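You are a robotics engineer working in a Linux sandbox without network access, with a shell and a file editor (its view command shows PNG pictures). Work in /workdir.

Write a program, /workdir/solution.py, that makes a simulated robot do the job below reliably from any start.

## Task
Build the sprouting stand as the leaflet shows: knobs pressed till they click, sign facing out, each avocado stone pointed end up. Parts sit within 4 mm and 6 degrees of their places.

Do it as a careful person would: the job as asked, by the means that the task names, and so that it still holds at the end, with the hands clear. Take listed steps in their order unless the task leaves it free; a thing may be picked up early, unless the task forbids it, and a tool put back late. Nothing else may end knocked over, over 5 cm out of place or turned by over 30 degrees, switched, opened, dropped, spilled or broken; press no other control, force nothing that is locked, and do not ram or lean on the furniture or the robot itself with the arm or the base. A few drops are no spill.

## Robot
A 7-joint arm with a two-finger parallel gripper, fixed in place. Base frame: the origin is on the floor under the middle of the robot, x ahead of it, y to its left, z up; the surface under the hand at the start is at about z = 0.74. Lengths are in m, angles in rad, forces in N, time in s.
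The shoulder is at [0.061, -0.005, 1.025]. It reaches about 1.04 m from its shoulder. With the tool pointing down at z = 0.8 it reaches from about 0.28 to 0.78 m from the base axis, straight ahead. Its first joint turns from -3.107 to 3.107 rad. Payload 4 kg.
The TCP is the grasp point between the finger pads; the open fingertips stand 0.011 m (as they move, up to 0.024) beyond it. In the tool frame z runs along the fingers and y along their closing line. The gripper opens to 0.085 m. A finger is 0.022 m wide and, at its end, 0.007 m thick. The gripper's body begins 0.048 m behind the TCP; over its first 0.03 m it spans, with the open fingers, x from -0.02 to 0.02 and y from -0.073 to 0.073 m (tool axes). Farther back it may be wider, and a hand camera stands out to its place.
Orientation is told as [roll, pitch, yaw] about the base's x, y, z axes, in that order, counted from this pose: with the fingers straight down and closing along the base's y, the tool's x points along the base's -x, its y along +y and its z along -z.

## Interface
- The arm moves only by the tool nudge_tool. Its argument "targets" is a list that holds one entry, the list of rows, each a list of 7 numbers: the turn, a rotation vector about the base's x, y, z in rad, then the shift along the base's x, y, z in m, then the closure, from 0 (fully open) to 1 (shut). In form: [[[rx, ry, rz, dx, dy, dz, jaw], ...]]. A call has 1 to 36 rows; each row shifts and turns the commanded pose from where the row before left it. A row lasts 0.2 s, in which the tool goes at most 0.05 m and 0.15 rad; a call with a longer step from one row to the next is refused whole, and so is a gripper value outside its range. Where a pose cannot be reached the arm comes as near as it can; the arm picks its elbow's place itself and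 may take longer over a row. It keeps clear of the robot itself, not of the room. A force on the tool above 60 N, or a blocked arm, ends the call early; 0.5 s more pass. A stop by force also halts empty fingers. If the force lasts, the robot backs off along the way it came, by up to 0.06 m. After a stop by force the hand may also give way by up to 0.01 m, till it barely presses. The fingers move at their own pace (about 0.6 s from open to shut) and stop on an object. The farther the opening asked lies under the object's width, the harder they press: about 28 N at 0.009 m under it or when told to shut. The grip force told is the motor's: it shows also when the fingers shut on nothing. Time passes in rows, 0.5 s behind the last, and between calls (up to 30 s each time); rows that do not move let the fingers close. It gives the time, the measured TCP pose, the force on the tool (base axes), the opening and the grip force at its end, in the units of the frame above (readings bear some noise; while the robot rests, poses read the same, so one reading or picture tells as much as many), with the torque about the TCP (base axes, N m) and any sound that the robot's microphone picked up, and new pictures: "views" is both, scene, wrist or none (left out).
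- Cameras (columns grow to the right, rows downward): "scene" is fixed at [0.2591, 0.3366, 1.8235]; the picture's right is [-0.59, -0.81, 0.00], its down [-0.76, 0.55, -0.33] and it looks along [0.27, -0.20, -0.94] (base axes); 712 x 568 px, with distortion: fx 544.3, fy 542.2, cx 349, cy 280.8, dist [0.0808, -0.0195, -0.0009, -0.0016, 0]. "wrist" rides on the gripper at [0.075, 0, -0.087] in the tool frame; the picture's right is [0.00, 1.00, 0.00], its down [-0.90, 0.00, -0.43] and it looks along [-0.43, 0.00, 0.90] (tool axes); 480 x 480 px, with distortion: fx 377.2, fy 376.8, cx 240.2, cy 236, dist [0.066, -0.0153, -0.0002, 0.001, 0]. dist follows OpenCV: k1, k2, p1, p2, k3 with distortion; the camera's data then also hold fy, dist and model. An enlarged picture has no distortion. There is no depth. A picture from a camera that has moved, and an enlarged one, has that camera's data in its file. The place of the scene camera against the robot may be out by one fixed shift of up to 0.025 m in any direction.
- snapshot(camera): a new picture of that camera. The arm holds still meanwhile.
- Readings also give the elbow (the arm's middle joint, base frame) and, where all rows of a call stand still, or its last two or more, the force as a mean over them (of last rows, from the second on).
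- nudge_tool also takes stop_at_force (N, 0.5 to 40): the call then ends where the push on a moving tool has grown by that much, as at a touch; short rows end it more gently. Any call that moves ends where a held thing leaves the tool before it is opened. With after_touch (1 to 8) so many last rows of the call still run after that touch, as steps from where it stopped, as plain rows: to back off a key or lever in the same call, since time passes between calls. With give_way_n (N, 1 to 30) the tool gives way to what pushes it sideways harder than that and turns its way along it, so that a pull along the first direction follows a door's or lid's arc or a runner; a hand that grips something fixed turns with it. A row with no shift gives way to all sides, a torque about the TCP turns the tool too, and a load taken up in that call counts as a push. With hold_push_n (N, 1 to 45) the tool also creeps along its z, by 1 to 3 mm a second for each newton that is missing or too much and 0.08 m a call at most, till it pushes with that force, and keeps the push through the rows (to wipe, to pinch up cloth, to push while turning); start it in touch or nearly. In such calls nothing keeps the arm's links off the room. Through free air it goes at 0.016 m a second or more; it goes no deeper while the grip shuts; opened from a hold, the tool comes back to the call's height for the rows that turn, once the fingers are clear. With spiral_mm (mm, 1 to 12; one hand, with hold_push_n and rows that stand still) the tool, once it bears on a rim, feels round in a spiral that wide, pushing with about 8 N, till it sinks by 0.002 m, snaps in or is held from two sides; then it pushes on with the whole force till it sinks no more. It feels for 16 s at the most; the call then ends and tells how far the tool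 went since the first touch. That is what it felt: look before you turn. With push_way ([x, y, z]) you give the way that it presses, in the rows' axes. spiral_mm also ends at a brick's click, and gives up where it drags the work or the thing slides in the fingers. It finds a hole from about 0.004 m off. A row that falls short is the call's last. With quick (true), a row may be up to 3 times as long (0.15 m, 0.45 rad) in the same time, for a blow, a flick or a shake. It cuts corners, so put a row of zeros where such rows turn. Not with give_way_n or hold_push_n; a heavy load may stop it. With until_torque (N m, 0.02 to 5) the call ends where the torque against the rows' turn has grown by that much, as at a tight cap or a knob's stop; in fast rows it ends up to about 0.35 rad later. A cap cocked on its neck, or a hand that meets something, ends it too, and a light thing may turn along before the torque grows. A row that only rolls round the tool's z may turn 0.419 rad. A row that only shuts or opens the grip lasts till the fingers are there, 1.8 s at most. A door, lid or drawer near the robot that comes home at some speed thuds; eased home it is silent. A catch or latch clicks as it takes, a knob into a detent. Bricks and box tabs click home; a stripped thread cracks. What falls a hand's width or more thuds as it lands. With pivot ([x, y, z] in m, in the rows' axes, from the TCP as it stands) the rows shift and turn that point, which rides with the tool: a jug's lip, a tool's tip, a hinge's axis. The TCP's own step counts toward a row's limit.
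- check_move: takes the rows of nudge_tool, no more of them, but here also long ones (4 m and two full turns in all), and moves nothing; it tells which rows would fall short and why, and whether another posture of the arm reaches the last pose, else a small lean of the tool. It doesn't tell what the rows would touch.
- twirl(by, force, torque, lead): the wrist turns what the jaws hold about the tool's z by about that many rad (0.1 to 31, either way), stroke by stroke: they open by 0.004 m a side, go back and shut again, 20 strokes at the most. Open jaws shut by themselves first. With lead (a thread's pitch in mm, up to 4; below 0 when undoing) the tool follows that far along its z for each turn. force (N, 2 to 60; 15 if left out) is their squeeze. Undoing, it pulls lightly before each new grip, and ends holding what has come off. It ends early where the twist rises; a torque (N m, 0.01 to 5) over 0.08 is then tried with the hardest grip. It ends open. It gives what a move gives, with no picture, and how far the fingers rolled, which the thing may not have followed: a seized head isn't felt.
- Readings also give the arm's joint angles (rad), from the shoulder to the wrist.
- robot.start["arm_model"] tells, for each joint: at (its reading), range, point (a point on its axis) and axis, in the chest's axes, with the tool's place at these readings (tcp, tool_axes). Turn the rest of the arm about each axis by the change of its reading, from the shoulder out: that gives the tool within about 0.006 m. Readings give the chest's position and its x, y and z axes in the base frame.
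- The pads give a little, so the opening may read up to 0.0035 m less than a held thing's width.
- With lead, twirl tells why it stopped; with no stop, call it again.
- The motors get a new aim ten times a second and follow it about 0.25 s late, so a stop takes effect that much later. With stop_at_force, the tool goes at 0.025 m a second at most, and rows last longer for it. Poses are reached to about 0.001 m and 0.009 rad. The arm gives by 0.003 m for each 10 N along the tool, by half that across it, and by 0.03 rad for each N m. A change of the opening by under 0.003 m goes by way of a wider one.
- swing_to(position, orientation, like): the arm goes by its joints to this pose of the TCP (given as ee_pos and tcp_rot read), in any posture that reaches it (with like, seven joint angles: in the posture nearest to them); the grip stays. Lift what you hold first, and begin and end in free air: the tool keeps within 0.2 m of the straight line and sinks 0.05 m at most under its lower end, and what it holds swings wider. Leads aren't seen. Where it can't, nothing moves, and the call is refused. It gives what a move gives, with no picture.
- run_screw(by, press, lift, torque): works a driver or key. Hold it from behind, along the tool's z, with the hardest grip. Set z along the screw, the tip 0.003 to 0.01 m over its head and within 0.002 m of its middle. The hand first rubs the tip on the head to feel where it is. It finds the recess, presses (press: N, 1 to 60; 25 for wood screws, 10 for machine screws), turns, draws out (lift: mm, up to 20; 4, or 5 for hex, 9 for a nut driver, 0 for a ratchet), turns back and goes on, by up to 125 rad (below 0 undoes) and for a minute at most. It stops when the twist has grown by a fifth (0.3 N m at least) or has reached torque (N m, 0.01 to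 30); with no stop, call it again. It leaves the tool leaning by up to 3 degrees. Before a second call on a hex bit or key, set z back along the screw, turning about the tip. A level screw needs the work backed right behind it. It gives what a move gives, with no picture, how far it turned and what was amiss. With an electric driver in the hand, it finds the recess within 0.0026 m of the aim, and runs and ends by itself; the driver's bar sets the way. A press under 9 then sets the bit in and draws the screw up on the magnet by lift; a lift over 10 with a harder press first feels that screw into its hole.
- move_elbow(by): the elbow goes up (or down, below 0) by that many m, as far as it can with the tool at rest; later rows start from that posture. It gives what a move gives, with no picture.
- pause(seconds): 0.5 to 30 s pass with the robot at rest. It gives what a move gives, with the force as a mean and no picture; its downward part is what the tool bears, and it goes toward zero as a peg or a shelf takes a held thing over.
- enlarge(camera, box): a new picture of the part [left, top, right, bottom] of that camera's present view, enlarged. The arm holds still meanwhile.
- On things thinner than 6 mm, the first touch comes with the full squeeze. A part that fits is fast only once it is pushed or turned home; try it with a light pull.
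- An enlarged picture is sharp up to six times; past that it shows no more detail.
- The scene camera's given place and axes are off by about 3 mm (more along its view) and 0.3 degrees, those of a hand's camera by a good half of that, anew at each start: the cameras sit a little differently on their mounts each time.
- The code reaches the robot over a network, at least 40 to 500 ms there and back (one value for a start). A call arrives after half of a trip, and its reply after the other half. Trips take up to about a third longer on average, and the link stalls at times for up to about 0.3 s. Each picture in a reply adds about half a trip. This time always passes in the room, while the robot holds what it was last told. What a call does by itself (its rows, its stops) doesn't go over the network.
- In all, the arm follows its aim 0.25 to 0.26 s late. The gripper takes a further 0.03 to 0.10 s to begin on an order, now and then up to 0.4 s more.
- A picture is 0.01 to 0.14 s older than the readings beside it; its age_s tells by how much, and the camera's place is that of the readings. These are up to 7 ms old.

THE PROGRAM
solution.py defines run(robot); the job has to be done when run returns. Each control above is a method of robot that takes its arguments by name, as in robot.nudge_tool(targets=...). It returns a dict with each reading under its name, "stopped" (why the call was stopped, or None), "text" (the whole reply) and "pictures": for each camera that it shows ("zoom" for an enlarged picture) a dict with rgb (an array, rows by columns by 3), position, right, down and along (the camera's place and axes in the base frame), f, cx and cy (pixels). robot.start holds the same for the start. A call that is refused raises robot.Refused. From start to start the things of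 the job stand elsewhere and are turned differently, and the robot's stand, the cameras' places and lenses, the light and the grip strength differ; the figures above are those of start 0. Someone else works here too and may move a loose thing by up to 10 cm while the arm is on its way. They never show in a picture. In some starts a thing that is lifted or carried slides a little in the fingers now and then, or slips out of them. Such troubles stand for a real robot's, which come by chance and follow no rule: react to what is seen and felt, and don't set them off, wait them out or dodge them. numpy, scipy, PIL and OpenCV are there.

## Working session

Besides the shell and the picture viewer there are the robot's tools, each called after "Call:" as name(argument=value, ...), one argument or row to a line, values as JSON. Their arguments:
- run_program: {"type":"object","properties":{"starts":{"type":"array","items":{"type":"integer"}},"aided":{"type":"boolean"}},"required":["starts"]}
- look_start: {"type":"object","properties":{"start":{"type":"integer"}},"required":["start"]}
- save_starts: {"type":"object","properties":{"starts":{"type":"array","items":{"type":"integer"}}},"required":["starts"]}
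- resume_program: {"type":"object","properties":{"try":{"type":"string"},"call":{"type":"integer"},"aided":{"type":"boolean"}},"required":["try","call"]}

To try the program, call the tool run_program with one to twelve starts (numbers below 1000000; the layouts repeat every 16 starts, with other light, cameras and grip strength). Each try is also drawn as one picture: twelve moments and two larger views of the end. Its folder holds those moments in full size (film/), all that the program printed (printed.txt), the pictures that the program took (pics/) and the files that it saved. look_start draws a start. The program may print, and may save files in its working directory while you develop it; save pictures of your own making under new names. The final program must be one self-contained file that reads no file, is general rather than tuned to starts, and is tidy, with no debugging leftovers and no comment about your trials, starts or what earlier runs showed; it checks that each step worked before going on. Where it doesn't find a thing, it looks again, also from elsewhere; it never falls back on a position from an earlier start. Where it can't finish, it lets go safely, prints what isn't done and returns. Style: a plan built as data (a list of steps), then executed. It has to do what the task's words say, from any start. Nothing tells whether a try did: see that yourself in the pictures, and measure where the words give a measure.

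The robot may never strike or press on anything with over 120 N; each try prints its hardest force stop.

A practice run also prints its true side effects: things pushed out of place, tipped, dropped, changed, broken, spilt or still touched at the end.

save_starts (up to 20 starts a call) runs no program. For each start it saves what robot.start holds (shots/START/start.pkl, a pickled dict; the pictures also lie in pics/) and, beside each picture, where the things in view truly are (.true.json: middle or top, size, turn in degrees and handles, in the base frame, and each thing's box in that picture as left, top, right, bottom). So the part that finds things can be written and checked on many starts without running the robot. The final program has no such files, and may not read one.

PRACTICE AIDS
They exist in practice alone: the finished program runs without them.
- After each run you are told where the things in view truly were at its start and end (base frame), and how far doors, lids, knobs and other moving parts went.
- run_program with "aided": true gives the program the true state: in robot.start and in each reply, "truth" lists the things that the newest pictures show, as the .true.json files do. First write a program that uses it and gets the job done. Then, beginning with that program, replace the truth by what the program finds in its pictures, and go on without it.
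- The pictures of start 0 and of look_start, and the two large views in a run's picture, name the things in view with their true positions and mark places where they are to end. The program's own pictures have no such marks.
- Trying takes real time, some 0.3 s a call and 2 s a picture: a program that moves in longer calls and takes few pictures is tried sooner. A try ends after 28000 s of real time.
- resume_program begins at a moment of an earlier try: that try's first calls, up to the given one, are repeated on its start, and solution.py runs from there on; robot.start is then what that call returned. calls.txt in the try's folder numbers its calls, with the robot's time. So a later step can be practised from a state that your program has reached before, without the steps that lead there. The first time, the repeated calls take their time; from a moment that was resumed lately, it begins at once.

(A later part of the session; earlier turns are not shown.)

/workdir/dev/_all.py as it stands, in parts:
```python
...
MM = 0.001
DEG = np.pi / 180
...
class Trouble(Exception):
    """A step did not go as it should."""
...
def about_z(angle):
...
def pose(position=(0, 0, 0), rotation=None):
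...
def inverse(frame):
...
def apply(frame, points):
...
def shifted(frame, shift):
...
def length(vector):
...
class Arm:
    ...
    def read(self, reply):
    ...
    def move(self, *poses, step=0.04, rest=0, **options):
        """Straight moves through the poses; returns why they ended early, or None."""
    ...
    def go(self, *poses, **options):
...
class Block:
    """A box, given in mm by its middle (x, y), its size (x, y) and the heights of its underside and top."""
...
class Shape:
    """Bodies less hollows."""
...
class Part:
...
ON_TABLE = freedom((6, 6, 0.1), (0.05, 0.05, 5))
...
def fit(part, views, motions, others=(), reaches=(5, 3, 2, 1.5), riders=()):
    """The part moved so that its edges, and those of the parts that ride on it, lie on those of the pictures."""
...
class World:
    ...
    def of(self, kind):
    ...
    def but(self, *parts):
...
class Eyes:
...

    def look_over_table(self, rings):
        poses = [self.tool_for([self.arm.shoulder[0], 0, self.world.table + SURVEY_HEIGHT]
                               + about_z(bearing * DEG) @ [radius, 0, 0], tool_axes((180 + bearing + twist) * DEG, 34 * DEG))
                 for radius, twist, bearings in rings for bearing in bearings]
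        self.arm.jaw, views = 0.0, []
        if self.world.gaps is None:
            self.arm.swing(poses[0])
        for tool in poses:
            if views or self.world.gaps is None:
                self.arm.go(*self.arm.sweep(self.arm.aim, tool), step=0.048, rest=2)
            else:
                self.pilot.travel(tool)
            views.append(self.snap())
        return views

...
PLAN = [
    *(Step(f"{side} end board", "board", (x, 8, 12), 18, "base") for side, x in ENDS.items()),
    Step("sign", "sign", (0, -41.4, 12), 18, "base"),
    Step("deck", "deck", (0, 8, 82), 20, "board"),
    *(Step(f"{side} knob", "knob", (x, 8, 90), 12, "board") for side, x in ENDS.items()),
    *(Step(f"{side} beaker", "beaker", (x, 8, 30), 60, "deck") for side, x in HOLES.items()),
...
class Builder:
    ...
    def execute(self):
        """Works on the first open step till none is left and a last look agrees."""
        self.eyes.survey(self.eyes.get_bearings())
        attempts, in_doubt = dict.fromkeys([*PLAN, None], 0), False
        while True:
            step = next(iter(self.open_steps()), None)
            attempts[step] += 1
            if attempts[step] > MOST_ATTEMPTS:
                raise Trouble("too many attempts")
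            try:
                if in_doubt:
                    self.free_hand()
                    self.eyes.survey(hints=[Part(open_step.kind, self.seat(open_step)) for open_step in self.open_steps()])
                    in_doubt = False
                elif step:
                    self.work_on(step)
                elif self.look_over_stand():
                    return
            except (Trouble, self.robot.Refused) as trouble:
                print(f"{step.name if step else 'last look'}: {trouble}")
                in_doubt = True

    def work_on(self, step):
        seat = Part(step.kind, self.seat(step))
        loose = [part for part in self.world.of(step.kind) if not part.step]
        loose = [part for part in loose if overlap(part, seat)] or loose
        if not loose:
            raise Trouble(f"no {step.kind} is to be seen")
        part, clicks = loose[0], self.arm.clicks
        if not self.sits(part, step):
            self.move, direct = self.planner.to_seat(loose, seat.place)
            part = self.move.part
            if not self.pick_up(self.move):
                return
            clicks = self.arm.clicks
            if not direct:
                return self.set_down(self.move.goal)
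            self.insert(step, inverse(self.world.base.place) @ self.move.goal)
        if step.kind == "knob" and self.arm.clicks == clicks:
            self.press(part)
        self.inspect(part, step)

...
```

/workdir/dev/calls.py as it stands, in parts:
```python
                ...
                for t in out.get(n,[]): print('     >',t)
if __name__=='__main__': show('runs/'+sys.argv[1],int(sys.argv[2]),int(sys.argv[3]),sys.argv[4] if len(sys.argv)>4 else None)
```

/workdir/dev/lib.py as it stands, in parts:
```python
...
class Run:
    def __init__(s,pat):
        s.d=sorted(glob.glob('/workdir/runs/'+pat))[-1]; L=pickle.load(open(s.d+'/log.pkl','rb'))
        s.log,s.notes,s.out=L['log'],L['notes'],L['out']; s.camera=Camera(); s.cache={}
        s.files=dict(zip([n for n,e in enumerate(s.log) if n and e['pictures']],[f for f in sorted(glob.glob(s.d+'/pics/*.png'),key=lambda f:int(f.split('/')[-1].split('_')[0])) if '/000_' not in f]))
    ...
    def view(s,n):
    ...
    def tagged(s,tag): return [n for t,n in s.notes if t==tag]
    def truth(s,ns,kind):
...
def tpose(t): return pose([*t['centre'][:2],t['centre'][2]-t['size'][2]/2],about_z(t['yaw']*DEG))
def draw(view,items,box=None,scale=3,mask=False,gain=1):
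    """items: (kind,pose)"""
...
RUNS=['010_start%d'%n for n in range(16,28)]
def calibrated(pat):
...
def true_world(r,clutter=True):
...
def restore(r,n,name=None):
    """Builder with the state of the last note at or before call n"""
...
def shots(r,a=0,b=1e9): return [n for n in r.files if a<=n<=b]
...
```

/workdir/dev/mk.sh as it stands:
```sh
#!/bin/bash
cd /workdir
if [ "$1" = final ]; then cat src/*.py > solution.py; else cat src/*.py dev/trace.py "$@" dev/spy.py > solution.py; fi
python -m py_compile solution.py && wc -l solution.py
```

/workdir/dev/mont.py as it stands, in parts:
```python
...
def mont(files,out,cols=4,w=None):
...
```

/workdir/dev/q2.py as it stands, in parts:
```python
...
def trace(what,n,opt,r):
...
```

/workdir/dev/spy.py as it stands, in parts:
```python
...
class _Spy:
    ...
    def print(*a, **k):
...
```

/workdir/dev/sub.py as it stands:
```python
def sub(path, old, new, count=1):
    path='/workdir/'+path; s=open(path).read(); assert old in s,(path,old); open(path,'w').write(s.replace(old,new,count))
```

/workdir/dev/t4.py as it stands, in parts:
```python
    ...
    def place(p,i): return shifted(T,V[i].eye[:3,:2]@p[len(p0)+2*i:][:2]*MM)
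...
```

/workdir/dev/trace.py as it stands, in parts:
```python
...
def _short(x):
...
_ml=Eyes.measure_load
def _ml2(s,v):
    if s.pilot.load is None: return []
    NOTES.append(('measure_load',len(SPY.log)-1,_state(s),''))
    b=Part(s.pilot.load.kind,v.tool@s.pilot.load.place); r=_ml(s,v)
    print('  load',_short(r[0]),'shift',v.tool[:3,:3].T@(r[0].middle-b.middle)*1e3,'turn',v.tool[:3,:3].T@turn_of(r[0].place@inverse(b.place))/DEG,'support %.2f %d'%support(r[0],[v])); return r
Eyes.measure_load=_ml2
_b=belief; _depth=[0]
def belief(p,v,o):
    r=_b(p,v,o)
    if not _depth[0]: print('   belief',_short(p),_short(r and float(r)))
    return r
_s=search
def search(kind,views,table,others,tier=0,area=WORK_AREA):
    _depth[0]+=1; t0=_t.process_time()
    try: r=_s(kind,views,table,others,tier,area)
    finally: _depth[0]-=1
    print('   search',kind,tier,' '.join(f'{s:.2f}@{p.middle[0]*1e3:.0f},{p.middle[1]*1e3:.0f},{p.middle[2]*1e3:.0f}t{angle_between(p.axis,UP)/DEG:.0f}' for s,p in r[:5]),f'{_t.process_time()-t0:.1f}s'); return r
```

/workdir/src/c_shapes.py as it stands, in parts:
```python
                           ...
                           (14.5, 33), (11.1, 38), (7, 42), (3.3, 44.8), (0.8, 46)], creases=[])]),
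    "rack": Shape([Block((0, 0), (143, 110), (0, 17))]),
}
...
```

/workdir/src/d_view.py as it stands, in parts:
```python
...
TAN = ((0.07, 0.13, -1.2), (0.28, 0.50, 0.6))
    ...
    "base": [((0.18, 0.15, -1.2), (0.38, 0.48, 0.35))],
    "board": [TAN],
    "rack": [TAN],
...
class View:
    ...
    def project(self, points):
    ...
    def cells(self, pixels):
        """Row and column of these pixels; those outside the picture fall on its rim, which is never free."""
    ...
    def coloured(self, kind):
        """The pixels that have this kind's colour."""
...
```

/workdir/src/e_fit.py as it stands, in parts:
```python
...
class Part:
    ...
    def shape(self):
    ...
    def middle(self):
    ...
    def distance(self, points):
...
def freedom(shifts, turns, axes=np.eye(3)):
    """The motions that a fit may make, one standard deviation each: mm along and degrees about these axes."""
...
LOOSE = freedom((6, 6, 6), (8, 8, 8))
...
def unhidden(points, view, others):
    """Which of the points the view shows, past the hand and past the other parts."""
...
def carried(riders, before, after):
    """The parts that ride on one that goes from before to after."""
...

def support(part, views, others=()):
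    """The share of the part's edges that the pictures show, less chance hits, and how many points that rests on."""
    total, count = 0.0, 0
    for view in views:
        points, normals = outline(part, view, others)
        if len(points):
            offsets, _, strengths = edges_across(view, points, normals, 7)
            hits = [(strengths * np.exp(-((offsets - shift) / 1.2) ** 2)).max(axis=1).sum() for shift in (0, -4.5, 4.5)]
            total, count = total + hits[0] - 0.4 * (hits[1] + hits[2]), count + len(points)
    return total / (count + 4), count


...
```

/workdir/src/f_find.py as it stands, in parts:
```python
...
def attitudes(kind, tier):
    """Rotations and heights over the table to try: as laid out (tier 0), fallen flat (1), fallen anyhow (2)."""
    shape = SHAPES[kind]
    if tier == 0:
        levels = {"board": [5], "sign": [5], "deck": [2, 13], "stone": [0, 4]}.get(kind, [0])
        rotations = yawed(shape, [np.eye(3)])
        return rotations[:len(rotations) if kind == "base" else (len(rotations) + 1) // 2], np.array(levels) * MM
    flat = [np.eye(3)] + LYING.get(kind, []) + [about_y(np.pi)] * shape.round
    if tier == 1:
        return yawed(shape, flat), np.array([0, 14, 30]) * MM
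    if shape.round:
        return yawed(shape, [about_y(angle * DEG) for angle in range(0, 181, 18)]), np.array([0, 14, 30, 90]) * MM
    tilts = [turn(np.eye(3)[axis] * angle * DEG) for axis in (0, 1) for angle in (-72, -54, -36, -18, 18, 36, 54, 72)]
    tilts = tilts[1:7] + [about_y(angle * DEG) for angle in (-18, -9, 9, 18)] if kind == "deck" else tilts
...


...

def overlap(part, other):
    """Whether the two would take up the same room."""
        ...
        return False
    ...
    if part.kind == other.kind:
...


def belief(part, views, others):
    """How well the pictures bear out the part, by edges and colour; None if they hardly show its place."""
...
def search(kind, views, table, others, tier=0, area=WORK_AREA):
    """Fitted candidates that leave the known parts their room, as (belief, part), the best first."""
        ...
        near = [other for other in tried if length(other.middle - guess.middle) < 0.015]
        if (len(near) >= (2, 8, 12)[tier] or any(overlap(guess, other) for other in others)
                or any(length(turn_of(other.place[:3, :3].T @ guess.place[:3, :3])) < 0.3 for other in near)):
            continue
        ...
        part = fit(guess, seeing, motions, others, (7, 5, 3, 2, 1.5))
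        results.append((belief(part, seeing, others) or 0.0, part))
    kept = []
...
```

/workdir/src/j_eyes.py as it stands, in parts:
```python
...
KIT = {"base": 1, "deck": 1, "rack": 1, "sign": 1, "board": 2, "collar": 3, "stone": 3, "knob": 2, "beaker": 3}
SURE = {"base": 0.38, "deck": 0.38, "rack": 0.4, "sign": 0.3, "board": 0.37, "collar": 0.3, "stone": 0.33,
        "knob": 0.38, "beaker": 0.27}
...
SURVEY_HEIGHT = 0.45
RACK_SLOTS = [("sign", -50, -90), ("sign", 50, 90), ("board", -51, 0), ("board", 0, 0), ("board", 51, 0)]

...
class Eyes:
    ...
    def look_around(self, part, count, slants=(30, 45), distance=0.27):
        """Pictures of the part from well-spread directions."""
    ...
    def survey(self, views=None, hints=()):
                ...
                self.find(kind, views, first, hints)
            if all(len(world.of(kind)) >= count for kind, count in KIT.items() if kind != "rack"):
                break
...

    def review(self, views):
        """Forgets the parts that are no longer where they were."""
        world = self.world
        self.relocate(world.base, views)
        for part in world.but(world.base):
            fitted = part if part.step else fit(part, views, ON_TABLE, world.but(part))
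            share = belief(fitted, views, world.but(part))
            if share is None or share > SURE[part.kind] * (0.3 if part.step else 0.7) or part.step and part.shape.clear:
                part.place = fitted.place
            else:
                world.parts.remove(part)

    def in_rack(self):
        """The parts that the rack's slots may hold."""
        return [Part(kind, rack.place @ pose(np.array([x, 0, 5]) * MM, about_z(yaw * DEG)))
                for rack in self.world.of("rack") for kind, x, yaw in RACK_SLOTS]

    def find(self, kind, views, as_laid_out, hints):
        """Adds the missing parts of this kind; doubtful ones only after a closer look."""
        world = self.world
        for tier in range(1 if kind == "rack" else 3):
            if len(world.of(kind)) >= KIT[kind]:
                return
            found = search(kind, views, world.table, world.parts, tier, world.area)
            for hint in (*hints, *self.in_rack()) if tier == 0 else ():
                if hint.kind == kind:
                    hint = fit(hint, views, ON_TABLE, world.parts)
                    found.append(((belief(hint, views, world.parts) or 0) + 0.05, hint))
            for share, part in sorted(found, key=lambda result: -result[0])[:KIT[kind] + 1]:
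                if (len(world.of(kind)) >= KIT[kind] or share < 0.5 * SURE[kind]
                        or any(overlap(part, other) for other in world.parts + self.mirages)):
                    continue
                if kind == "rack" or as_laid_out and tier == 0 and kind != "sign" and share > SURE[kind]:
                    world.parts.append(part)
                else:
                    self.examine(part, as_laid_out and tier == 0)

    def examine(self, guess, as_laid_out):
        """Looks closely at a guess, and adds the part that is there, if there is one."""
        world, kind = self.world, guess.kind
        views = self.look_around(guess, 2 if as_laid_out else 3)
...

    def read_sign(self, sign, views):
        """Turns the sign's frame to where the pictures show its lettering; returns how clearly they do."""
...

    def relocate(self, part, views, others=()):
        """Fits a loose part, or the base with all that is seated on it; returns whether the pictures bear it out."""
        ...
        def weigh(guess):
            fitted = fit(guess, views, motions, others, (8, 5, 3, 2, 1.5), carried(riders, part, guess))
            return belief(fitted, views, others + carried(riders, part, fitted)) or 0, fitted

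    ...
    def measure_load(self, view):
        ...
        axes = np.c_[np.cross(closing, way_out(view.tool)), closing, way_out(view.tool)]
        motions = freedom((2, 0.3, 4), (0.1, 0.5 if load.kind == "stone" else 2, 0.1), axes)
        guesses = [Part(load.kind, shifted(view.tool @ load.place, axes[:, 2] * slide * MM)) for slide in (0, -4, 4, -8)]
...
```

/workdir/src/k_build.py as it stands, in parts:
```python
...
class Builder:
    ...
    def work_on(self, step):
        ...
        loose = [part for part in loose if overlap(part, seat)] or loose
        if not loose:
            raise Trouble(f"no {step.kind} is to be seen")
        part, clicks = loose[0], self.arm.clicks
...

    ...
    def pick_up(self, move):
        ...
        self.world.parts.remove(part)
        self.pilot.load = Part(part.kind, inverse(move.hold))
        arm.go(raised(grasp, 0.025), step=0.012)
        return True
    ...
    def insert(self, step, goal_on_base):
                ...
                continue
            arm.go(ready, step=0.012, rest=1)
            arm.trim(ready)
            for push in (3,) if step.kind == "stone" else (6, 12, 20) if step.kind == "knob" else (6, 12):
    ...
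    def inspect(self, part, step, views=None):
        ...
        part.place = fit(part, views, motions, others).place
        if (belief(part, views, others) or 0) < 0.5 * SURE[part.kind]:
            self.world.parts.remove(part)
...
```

View /workdir/pics/m1.png

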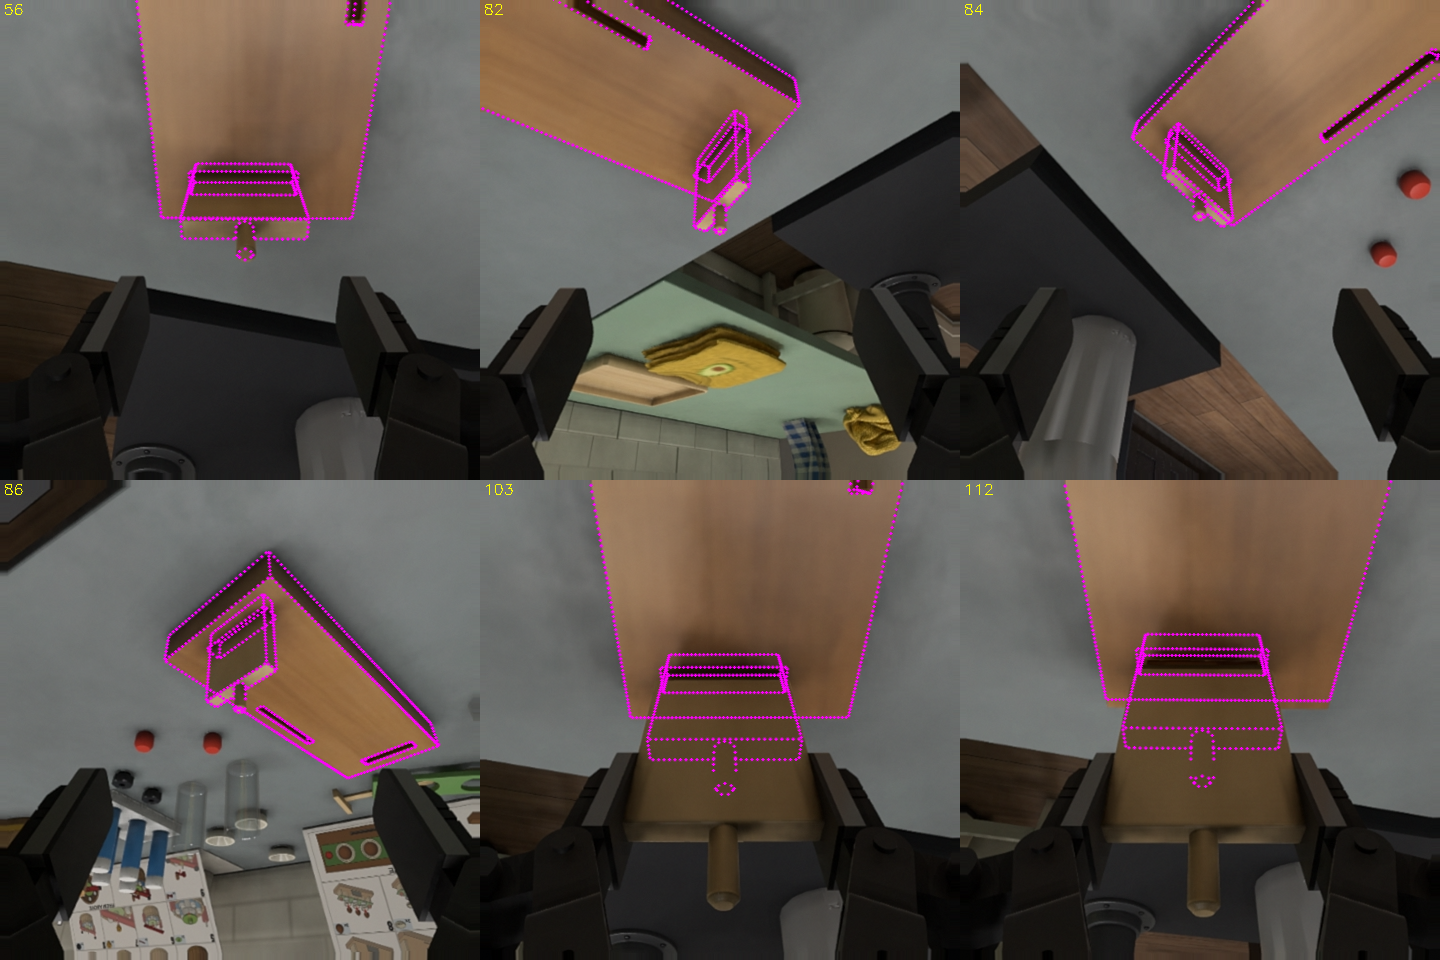

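```bash
cd /workdir/dev; export OMP_NUM_THREADS=1 OPENBLAS_NUM_THREADS=1; rm -f ../pics/m1.png; cat > b.py <<'E'
from lib import *
ims=[]
S=Shape([Block((0, 0), (143, 110), (0, 17))],[Block((x,0),(14,60),(5,17)) for x in(1.7,51.7)]+[Block((-50.1,0),(8,85),(5,17))])
for p in RUNS[:6]:
    r=calibrated(p); w=true_world(r,False); v=r.view(r.tagged('pre_sign')[0]); R=w.of('rack')[0]
    R=fit(R,[r.view(n) for n in r.tagged('survey')]+[v],ON_TABLE)
    ims.append(draw(v,[(S,R.place)],(0,0,480,480),1))
mont(ims,'../pics/m1.png',3)
E
python b.py
```

```text
(no output)
```

View /workdir/pics/m1.png

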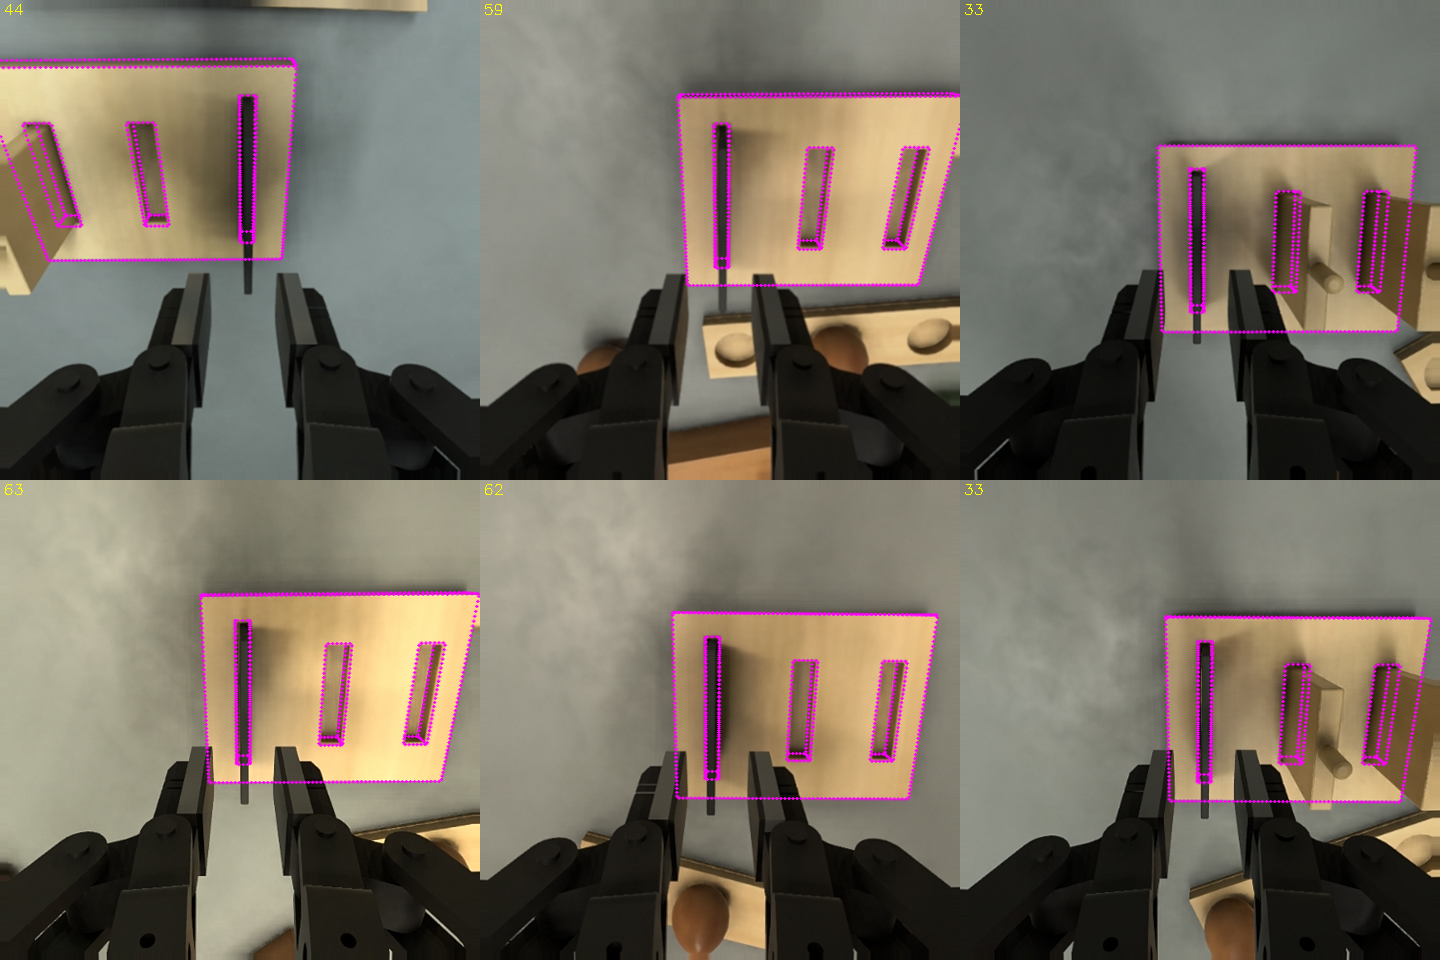

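```bash
cd /workdir/dev; export OMP_NUM_THREADS=1 OPENBLAS_NUM_THREADS=1; python - <<'E'
from sub import sub
sub('src/c_shapes.py','''    "rack": Shape([Block((0, 0), (143, 110), (0, 17))]),''','''    "rack": Shape([Block((0, 0), (143, 110), (0, 17))],
                  [Block((x, 0), (14, 60), (5, 17)) for x in (1.7, 51.7)] + [Block((-50.1, 0), (8, 85), (5, 17))]),''')
sub('src/f_find.py','if kind == "base" else (len','if kind in ("base", "rack") else (len')
E
cat > a.py <<'E'
from lib import *
for p in RUNS+['013_start28']:
    if p[2]=='0': r=calibrated(p); ns=r.tagged('survey')
    else: r=Run(p); restore(r,34); ns=shots(r,0,24)
    V=[r.view(n) for n in ns]; s=tpose(r.truth(ns,'sign')[0])
    res=search('rack',V,.74,[],0,s[:2,3]+[[-.1],[.1]]); R=res[0][1]; F=fit(Part('rack',R.place@pose(rotation=about_z(np.pi))),V,ON_TABLE)
    print(p,round(res[0][0],2),round(belief(F,V,[]),2),apply(inverse(R.place),s[:3,3])*1e3)
E
python a.py
```

```text
010_start16 0.47 0.4 [-50.66   0.14   5.03]
010_start17 0.37 0.29 [-49.85  -0.68   5.04]
010_start18 0.49 0.4 [-50.64   0.49   4.99]
010_start19 0.43 0.34 [-49.68  -0.38   5.03]
010_start20 0.41 0.33 [-49.7   -0.38   4.98]
010_start21 0.4 0.3 [-49.76   0.49   5.02]
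010_start22 0.43 0.35 [-49.9   -0.04   5.02]
010_start23 0.42 0.35 [-50.     0.05   5.02]
010_start24 0.49 0.3 [-50.52  -0.58   5.  ]
010_start25 0.44 0.35 [-49.58  -0.32   5.03]
010_start26 0.42 0.37 [-49.92   0.05   4.99]
010_start27 0.47 0.26 [-50.99   0.4    5.01]
013_start28 0.39 0.28 [-49.03  -0.49   4.91]
```

```bash
cd /workdir/dev; export OMP_NUM_THREADS=1 OPENBLAS_NUM_THREADS=1; python - <<'E'
from sub import sub
sub('src/e_fit.py','''def support(part, views, others=()):
    """The share of the part's edges that the pictures show, less chance hits, and how many points that rests on."""''','''def support(part, views, others=(), unseen=0.0):
    """The share of the part's edges that the pictures show, less chance hits; unseen if they hardly show its place."""''')
sub('src/e_fit.py','''    return total / (count + 4), count
''','''    return total / (count + 4) if count >= 15 else unseen
''')
s=open('/workdir/src/f_find.py').read(); i=s.index('def overlap'); j=s.index('def search')
open('/workdir/src/f_find.py','w').write(s[:i]+'''def overlap(part, other, share=0.08):
    """Whether more than this share of the part would be inside the other."""
    if length(part.middle - other.middle) > part.shape.radius + other.shape.radius:
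        return False
    if part.kind == other.kind and length(part.middle - other.middle) < 0.8 * part.shape.size.min():
        return True
    if other.shape.clear and abs((part.middle - other.middle) @ other.axis) > 0.4 * other.shape.size[2]:
        return False
    return (other.distance(apply(part.place, part.shape.inside)) < -2.5 * MM).mean() > share


def belief(part, views, others):
    """How well the pictures bear out the part, by edges and colour."""
    points = apply(part.place, part.shape.inside)
    hits = np.concatenate([view.coloured(part.kind)[view.cells(view.project(points))][unhidden(points, view, others)]
                           for view in views] + [[0.5]])
    return support(part, views, others) * min(1.0, hits.mean() / 0.5)


'''+s[j:])
sub('src/f_find.py','any(overlap(guess, other) for other in others)','any(overlap(guess, other, 0.35) for other in others)')
sub('src/f_find.py','belief(part, seeing, others) or 0.0','belief(part, seeing, others)')
sub('src/d_view.py','"board": [TAN],','"board": [TAN, ((0.10, 0.25, -2.2), (0.36, 0.70, -0.4))],')
sub('src/j_eyes.py','''[("sign", -50, -90), ("sign", 50, 90), ("board", -51, 0), ("board", 0, 0), ("board", 51, 0)]''','''[("sign", -50.1, -90), ("board", 1.7, 0), ("board", 51.7, 0)]''')
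s=open('/workdir/src/j_eyes.py').read(); i=s.index('    def review'); j=s.index('    def read_sign')
open('/workdir/src/j_eyes.py','w').write(s[:i]+'''    def review(self, views):
        """Forgets the parts that are no longer where they were."""
        world = self.world
        self.relocate(world.base, views)
        for part in world.but(world.base):
            fitted = part if part.step else fit(part, views, ON_TABLE, world.but(part))
            least = (0 if part.shape.clear else 0.3) if part.step else 0.75
            if max(support(fitted, views, world.but(part), unseen=1), 0) >= least * SURE[part.kind]:
                part.place = fitted.place
            else:
                world.parts.remove(part)

    def in_rack(self):
        """The parts that the rack's slots may hold."""
        return [Part(kind, rack.place @ pose(np.array([x, 0, 5]) * MM, about_z(yaw * DEG)))
                for rack in self.world.of("rack") for kind, x, yaw in RACK_SLOTS]

    def missing(self, kind):
        return KIT[kind] - len(self.world.of(kind))

    def find(self, kind, views, as_laid_out, hints):
        """Adds the missing parts of this kind; doubtful ones only after a closer look."""
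        world = self.world
        for tiers in [(0,)] if kind == "rack" else [(0,), (1,), (2,)] if as_laid_out else [(0, 1), (2,)]:
            if not self.missing(kind):
                return
            found = [result for tier in tiers for result in search(kind, views, world.table, world.parts, tier, world.area)]
            for hint in (*hints, *self.in_rack()):
                if hint.kind == kind and 0 in tiers:
                    hint = fit(hint, views, ON_TABLE, world.parts)
                    found.append((support(hint, views, world.parts) + 0.05, hint))
            plain, examined = as_laid_out and tiers == (0,), 0
            for share, part in sorted(found, key=lambda result: -result[0]):
                if not self.missing(kind) or share < 0.5 * SURE[kind] or examined > KIT[kind] + 1:
                    break
                if any(overlap(part, other) for other in world.parts + self.mirages):
                    continue
                if kind == "rack" or plain and kind != "sign" and share > SURE[kind]:
                    world.parts.append(part)
                else:
                    self.examine(part, plain)
                    examined += 1

    def examine(self, guess, plain):
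        """Looks closely at a guess, and adds the part that is there, if there is one."""
        world, kind = self.world, guess.kind
        views = self.look_around(guess, 2 if plain else 3)
        fitted = fit(guess, views, ON_TABLE if plain and kind != "deck" else LOOSE, world.parts)
        found = [(belief(fitted, views, world.parts), fitted)]
        for tier in range(0 if plain and found[0][0] > SURE[kind] else 3):
            found += [(share - 0.02 * tier, part) for share, part in
                      search(kind, views, world.table, world.parts, tier, guess.middle[:2] + [[-0.035], [0.035]])]
        share, part = max(found, key=lambda result: result[0])
        if share < SURE[kind]:
            self.mirages.append(guess)
            return
        if kind == "sign":
            self.read_sign(part, views)
        world.parts.append(part)

'''+s[j:])
sub('src/j_eyes.py','''            if all(len(world.of(kind)) >= count for kind, count in KIT.items() if kind != "rack"):''','''            if not any(self.missing(kind) for kind in KIT if kind != "rack"):''')
sub('src/j_eyes.py','''return belief(fitted, views, others + carried(riders, part, fitted)) or 0, fitted''','''return support(fitted, views, others + carried(riders, part, fitted)), fitted''')
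s=open('/workdir/src/j_eyes.py').read(); i=s.index('        motions = freedom((2, 0.3, 4)')
open('/workdir/src/j_eyes.py','w').write(s[:i]+'''        before = Part(load.kind, view.tool @ load.place)
        fits = [fit(before, [view], freedom((0.5, 0.3, 0.7), (0.1, 0.2, 0.1), axes), (), (4, 3, 2))]
        fits += [fit(Part(load.kind, shifted(before.place, axes[:, 2] * slide * MM)), [view],
                     freedom((2, 0.3, 3), (0.1, 0.3 if load.kind == "stone" else 1, 0.1), axes), (), (10, 6, 4, 2.5))
                 for slide in (0, -4, 4, -8)]
        held = max(fits, key=lambda part: support(part, [view]) + 0.08 * (part is fits[0]))
        load.place = inverse(view.tool) @ held.place
        return [held]
''')
sub('src/k_build.py','''        if not loose:
            raise Trouble(f"no {step.kind} is to be seen")''','''        if self.eyes.missing(step.kind):
            raise Trouble(f"a {step.kind} is nowhere to be seen")''')
sub('src/k_build.py','''        self.pilot.load = Part(part.kind, inverse(move.hold))
''','''        self.pilot.load = Part(part.kind, shifted(inverse(move.hold), apply(inverse(arm.tool), grasp[:3, 3]) * [1, 0, 1]))
''')
sub('src/k_build.py','''(belief(part, views, others) or 0) < 0.5''','''support(part, views, others) < 0.5''')
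sub('src/k_build.py','''            arm.go(ready, step=0.012, rest=1)
''','''            arm.go(ready, step=0.005, rest=1, stop_at_force=6)
''')
sub('dev/trace.py',"""'support %.2f %d'%support(r[0],[v])); return r""","""'support %.2f'%_b(r[0],[v])); return r""")
sub('dev/trace.py',"""    b=Part(s.pilot.load.kind,v.tool@s.pilot.load.place); r=_ml(s,v)
""","""    b=Part(s.pilot.load.kind,v.tool@s.pilot.load.place); _depth[0]+=1; r=_ml(s,v); _depth[0]-=1
""")
sub('dev/trace.py',"""_b=belief; _depth=[0]
def belief(p,v,o):
    r=_b(p,v,o)
    if not _depth[0]: print('   belief',_short(p),_short(r and float(r)))
""","""_b=support; _depth=[0]
def support(p,v,o=(),unseen=0.0):
    r=_b(p,v,o,unseen)
    if not _depth[0]: print('   support',_short(p),_short(float(r)))
""")
E
./mk.sh
```

```text
1735 solution.py
```

Call:
run_program(
  starts=[28,29,31,32],
  aided=true,
)

```text
start 28: the program ran to its end; ended at 744 s after 409 calls; force stops 0; side effects: none; picture: runs/014_start28/film.png
truly, at the start (base frame, m): slotted oak base middle [0.417, 0.181, 0.755], turned 14.0 degrees; end board middle [0.467, 0.554, 0.79], turned -18.0 degrees; end board middle [0.515, 0.539, 0.79], turned -18.0 degrees; chalk sign middle [0.418, 0.57, 0.774], turned -108.0 degrees; holed deck middle [0.689, 0.303, 0.757], turned -104.0 degrees; clear beaker middle [0.54, -0.061, 0.786], turned 66.0 degrees; sprouting collar middle [0.717, -0.124, 0.75], turned -64.0 degrees; avocado stone middle [0.452, 0.423, 0.767], turned -88.0 degrees; clear beaker middle [0.524, 0.328, 0.786], turned 137.0 degrees; sprouting collar middle [0.671, -0.034, 0.75], turned -100.0 degrees; avocado stone middle [0.518, 0.425, 0.767], turned -88.0 degrees; clear beaker middle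 [0.522, 0.034, 0.786], turned 61.0 degrees; sprouting collar middle [0.867, -0.069, 0.75], turned 126.0 degrees; avocado stone middle [0.627, 0.576, 0.763], turned 70.0 degrees; wooden knob middle [0.399, -0.027, 0.75], turned -35.0 degrees; wooden knob middle [0.441, 0.04, 0.75], turned -95.0 degrees
truly, at the end (base frame, m): slotted oak base middle [0.417, 0.181, 0.755], turned 14.0 degrees; end board middle [0.299, 0.16, 0.797], turned -166.0 degrees; end board middle [0.531, 0.218, 0.797], turned -166.0 degrees; chalk sign middle [0.427, 0.141, 0.781], turned 14.0 degrees; holed deck middle [0.415, 0.188, 0.826], turned -166.0 degrees; clear beaker middle [0.344, 0.171, 0.816], turned 50.0 degrees; sprouting collar middle [0.345, 0.172, 0.864], turned -5.0 degrees; avocado stone middle [0.345, 0.171, 0.881], turned -104.0 degrees; clear beaker middle [0.484, 0.205, 0.816], turned 121.0 degrees; sprouting collar middle [0.414, 0.187, 0.864], turned 34.0 degrees; avocado stone middle [0.414, 0.187, 0.881], turned -135.0 degrees; clear beaker middle [0.414, 0.187, 0.816], turned 150.0 degrees; sprouting collar middle [0.484, 0.204, 0.864], turned 79.0 degrees; avocado stone middle [0.484, 0.204, 0.881], turned -37.0 degrees; wooden knob middle [0.531, 0.217, 0.841], turned 54.0 degrees; wooden knob middle [0.299, 0.16, 0.841], turned -51.0 degrees
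The stand is built.

start 29: the program ran to its end; ended at 1184 s after 549 calls; force stops 0; side effects: none; picture: runs/014_start29/film.png
truly, at the start (base frame, m): slotted oak base middle [0.48, 0.119, 0.755], turned -33.0 degrees; end board middle [0.56, 0.486, 0.79], turned -22.0 degrees; end board middle [0.606, 0.467, 0.79], turned -22.0 degrees; chalk sign middle [0.512, 0.506, 0.774], turned -112.0 degrees; holed deck middle [0.7, 0.12, 0.758], turned -90.0 degrees; clear beaker middle [0.38, -0.147, 0.786], turned -75.0 degrees; sprouting collar middle [0.552, -0.061, 0.75], turned -84.0 degrees; avocado stone middle [0.434, 0.357, 0.767], turned -85.0 degrees; clear beaker middle [0.636, -0.076, 0.786], turned 68.0 degrees; sprouting collar middle [0.682, -0.205, 0.75], turned 126.0 degrees; avocado stone middle [0.499, 0.362, 0.767], turned -85.0 degrees; clear beaker middle [0.716, -0.107, 0.786], turned -90.0 degrees; sprouting collar middle [0.775, -0.194, 0.75], turned 37.0 degrees; avocado stone middle [0.665, 0.304, 0.763], turned 152.0 degrees; wooden knob middle [0.477, -0.154, 0.75], turned 108.0 degrees; wooden knob middle [0.603, -0.146, 0.75], turned 35.0 degrees
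truly, at the end (base frame, m): slotted oak base middle [0.48, 0.119, 0.755], turned -33.0 degrees; end board middle [0.384, 0.191, 0.797], turned 147.0 degrees; end board middle [0.585, 0.061, 0.797], turned 147.0 degrees; chalk sign middle [0.458, 0.084, 0.781], turned -33.0 degrees; holed deck middle [0.485, 0.127, 0.826], turned -33.0 degrees; clear beaker middle [0.545, 0.088, 0.816], turned -3.0 degrees; sprouting collar middle [0.424, 0.166, 0.864], turned 4.0 degrees; avocado stone middle [0.485, 0.127, 0.881], turned 62.0 degrees; clear beaker middle [0.485, 0.128, 0.816], turned 50.0 degrees; sprouting collar middle [0.485, 0.127, 0.864], turned 93.0 degrees; avocado stone middle [0.545, 0.087, 0.881], turned -178.0 degrees; clear beaker middle [0.423, 0.166, 0.816], turned -33.0 degrees; sprouting collar middle [0.545, 0.087, 0.864], turned -41.0 degrees; avocado stone middle [0.423, 0.166, 0.881], turned 133.0 degrees; wooden knob middle [0.384, 0.191, 0.841], turned -1.0 degrees; wooden knob middle [0.585, 0.061, 0.841], turned -53.0 degrees
The stand is built.

start 31: the simulator could not run this start; take another

start 32: the program ran to its end; ended at 609 s after 295 calls; force stops 0; side effects: none; picture: runs/014_start32/film.png
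truly, at the start (base frame, m): slotted oak base middle [0.396, 0.079, 0.755], turned -1.0 degrees; end board middle [0.606, 0.478, 0.79], turned 0.0 degrees; end board middle [0.656, 0.478, 0.79], turned 0.0 degrees; chalk sign middle [0.554, 0.478, 0.774], turned -90.0 degrees; holed deck middle [0.611, 0.192, 0.751], turned -86.0 degrees; clear beaker middle [0.475, -0.039, 0.786], turned -83.0 degrees; sprouting collar middle [0.554, -0.099, 0.75], turned -90.0 degrees; avocado stone middle [0.5, 0.378, 0.767], turned -92.0 degrees; clear beaker middle [0.571, -0.029, 0.786], turned -94.0 degrees; sprouting collar middle [0.651, -0.145, 0.75], turned -63.0 degrees; avocado stone middle [0.566, 0.376, 0.767], turned -92.0 degrees; clear beaker middle [0.7, -0.039, 0.786], turned 88.0 degrees; sprouting collar middle [0.78, -0.144, 0.75], turned 32.0 degrees; avocado stone middle [0.715, 0.371, 0.763], turned -7.0 degrees; wooden knob middle [0.338, -0.044, 0.75], turned -61.0 degrees; wooden knob middle [0.478, 0.268, 0.75], turned -72.0 degrees
truly, at the end (base frame, m): slotted oak base middle [0.396, 0.079, 0.755], turned -1.0 degrees; end board middle [0.276, 0.09, 0.797], turned 179.0 degrees; end board middle [0.516, 0.085, 0.797], turned 179.0 degrees; chalk sign middle [0.553, 0.477, 0.774], turned -90.0 degrees; holed deck middle [0.611, 0.192, 0.751], turned -86.0 degrees; clear beaker middle [0.475, -0.039, 0.786], turned -83.0 degrees; sprouting collar middle [0.554, -0.099, 0.75], turned -90.0 degrees; avocado stone middle [0.5, 0.378, 0.767], turned -92.0 degrees; clear beaker middle [0.571, -0.029, 0.786], turned -94.0 degrees; sprouting collar middle [0.651, -0.145, 0.75], turned -63.0 degrees; avocado stone middle [0.566, 0.376, 0.767], turned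 -92.0 degrees; clear beaker middle [0.7, -0.039, 0.786], turned 88.0 degrees; sprouting collar middle [0.78, -0.144, 0.75], turned 32.0 degrees; avocado stone middle [0.715, 0.371, 0.763], turned -7.0 degrees; wooden knob middle [0.338, -0.044, 0.75], turned -61.0 degrees; wooden knob middle [0.478, 0.268, 0.75], turned -72.0 degrees
Not done: sign, deck, left knob, right knob, middle beaker, left beaker, right beaker, middle collar, left collar, right collar, middle stone, left stone, right stone
```

```bash
cd /workdir/dev; export OMP_NUM_THREADS=1 OPENBLAS_NUM_THREADS=1; cat > rep.py <<'E'
# condensed report: python rep.py '014*' [-v]
from lib import *
import re
def report(d,verbose):
    r=Run(d.split('/')[-1]); L=r.log; lines=[]
    seq=[]; 
    for n,t in r.out:
        t=t.rstrip()
        if t.startswith('work_on'): seq.append([t[8:],n,''])
        elif not seq: 
            if t.startswith('examine') and not t.startswith('examine sign'): lines.append(f'[{n}] {t[:70]}')
        elif t.startswith('pick_up'): m=re.search(r'Move\(([\d.]+).* w([\d.]+) lean(\S+)\)',t); seq[-1][2]+=f' {m[1]}/{m[3]}'
        elif t.startswith('  aim_at'): seq[-1][2]+='.'
        elif t.startswith('set_down'): seq[-1][2]+=' DOWN'
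        elif t.startswith('press'): seq[-1][2]+=' PRESS'
        elif t.startswith('  load'):
            m=re.search(r'shift \[(.*?)\] turn \[(.*?)\] support (\S+)',t); sh=np.array(m[1].split(),float); tu=np.array(m[2].split(),float)
            if length(sh)>1.5 or length(tu)>1 or float(m[3])<.2: seq[-1][2]+=f' SLID{sh}{tu[1]}s{m[3]}'
        elif t.startswith('  inspect stone'): seq[-1][2]+=' t'+re.findall(r' t([\d.]+)\)',t)[-1]
        elif t.startswith('examine'): seq[-1][2]+=' EX'
        elif not t.startswith((' ','insert','free_hand','survey','review','look_over','The stand')): seq[-1][2]+=f' <<[{n}] {t[:110] if not t.startswith("Trace") else t[-400:]}>>'
    print('==',d[-14:].split('/')[-1],'t%.0f'%max(e.get('clock',0) for e in L),'cpu%.0f'%max(e.get('cpu',0) for e in L),*lines)
    names=[s[0] for s in seq]
    print('  '+' | '.join(f"{s[0].split()[0][0] if ' ' in s[0] else ''}{s[0].split()[-1][:3]}[{s[1]}]{s[2]}" for s in seq if verbose or names.count(s[0])>1 or re.search(r'[A-Z<]|\.\.',s[2])))
    last={}
    for e in L:
        for t in e.get('truth') or []: 
            k=t['name'].split()[-1]; c=np.array(t['centre'])
            if k=='base': B=tpose(t)
            else: last[(k,round(c[0]*1e3),round(c[1]*1e3),len(last))]=t
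    if last:
        o=''
        for st in PLAN:
            seat=Part(st.kind,B@pose(np.array(st.seat)*MM)); c=[t for (k,*_),t in last.items() if k==st.kind and length(seat.middle-t['centre'])<.015]
            if c:
                e=length(seat.middle-c[-1]['centre'])*1e3
                if e>2.5 or c[-1]['tilt']>1 : o+=f" {st.name}:{e:.1f}mm/{c[-1]['tilt']}deg"
            else: o+=f' {st.name[:12]}:MISSING'
        print('  truth:',o[:200])
if __name__=='__main__':
    for d in sorted(glob.glob('/workdir/runs/'+sys.argv[1])):
        if os.path.exists(d+'/log.pkl'): report(d,'-v' in sys.argv)
E
python rep.py '014*' -v
```

```text
== 014_start28 t744 cpu103
  lboa[38] 0.2/-5 SLID[-1.  -0.3  1.1]-0.1s0.60. | rboa[58] 0.3/-10. | sig[81] 0.0/0.. | dec[111] 0.3/0. | lkno[132] 0.6/-5. | rkno[150] 0.8/-5. | mbea[168] 0.1/0. | lbea[187] 0.1/0. | rbea[208] 0.1/0. | mcol[229] 0.0/0. | lcol[247] 0.0/0. | rcol[267] 0.7/20. | msto[285] 1.8/0. t2.2 | lsto[308] 2.0/0. t2.5 | rsto[332] 2.7/20. t0.6 t2.5 t1.3 t2.1 | rkno[362] <<[362] right knob: a knob is nowhere to be seen>> EX | rkno[392] PRESS t1.3 t1.5 t2.0
  truth: 
== 014_start29 t1184 cpu236 [44] examine beaker(380.4,-149.1,786.2 y-0.0 t0.0) True
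  lboa[48] 0.1/-5. SLID[-1.1 -0.   1.3]-0.5s0.42. | rboa[75] 0.3/-10. | sig[98] 0.0/0. | dec[125] 4.7/0. | lkno[141] 0.5/0 <<[153] left knob: the fingers did not close on the knob as they should>> EX | lkno[183] 0.5/0. | rkno[200] 2.2/-20 SLID[-2.2  0.3  2.5]0.2s0.51. | mbea[221] 0.1/0. | lbea[245] 0.1/0. | rbea[268] 0.1/0 | rbea[276] 0.1/0. | mcol[296] 0.0/0. | lcol[316] 0.0/0. | rcol[336] 0.2/10. | msto[356] 1.7/0. t1.7 | msto[377] 2.0/0. t3.8 | msto[396] 2.1/0. t3.8 | msto[422] 2.1/0. t4.0 | msto[444] 2.1/0. t4.3 | msto[472] 2.0/0. t3.6 | lsto[496] 1.9/0. t3.6 | rsto[518] 1.9/0. t2.2 t4.0 t1.3 t2.3
  truth:  middle stone:1.4mm/4deg
== 014_start32 t609 cpu112
  lboa[49] 0.6/-15...... <<[101] left end board: it does not go in>> DOWN | lboa[135] 0.7/-15 SLID[0.  0.6 7.2]1.0s0.58. | rboa[153] 0.8/-20.... | sig[197] <<[197] sign: found no way to take hold of it>> | sig[221] <<[221] sign: found no way to take hold of it>> | sig[245] <<[245] sign: found no way to take hold of it>> | sig[269] <<[269] sign: found no way to take hold of it>> | sig[293] <<[293] sign: found no way to take hold of it>> <<[293] Giving up: too many attempts>> <<[295] Not done: sign, deck, left knob, right knob, middle beaker, left beaker, right beaker, middle collar, left col>>
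  truth:  sign:MISSING deck:MISSING left knob:MISSING right knob:MISSING middle beake:MISSING left beaker:MISSING right beaker:MISSING middle colla:MISSING left collar:MISSING right collar:MISSING middle stone
```

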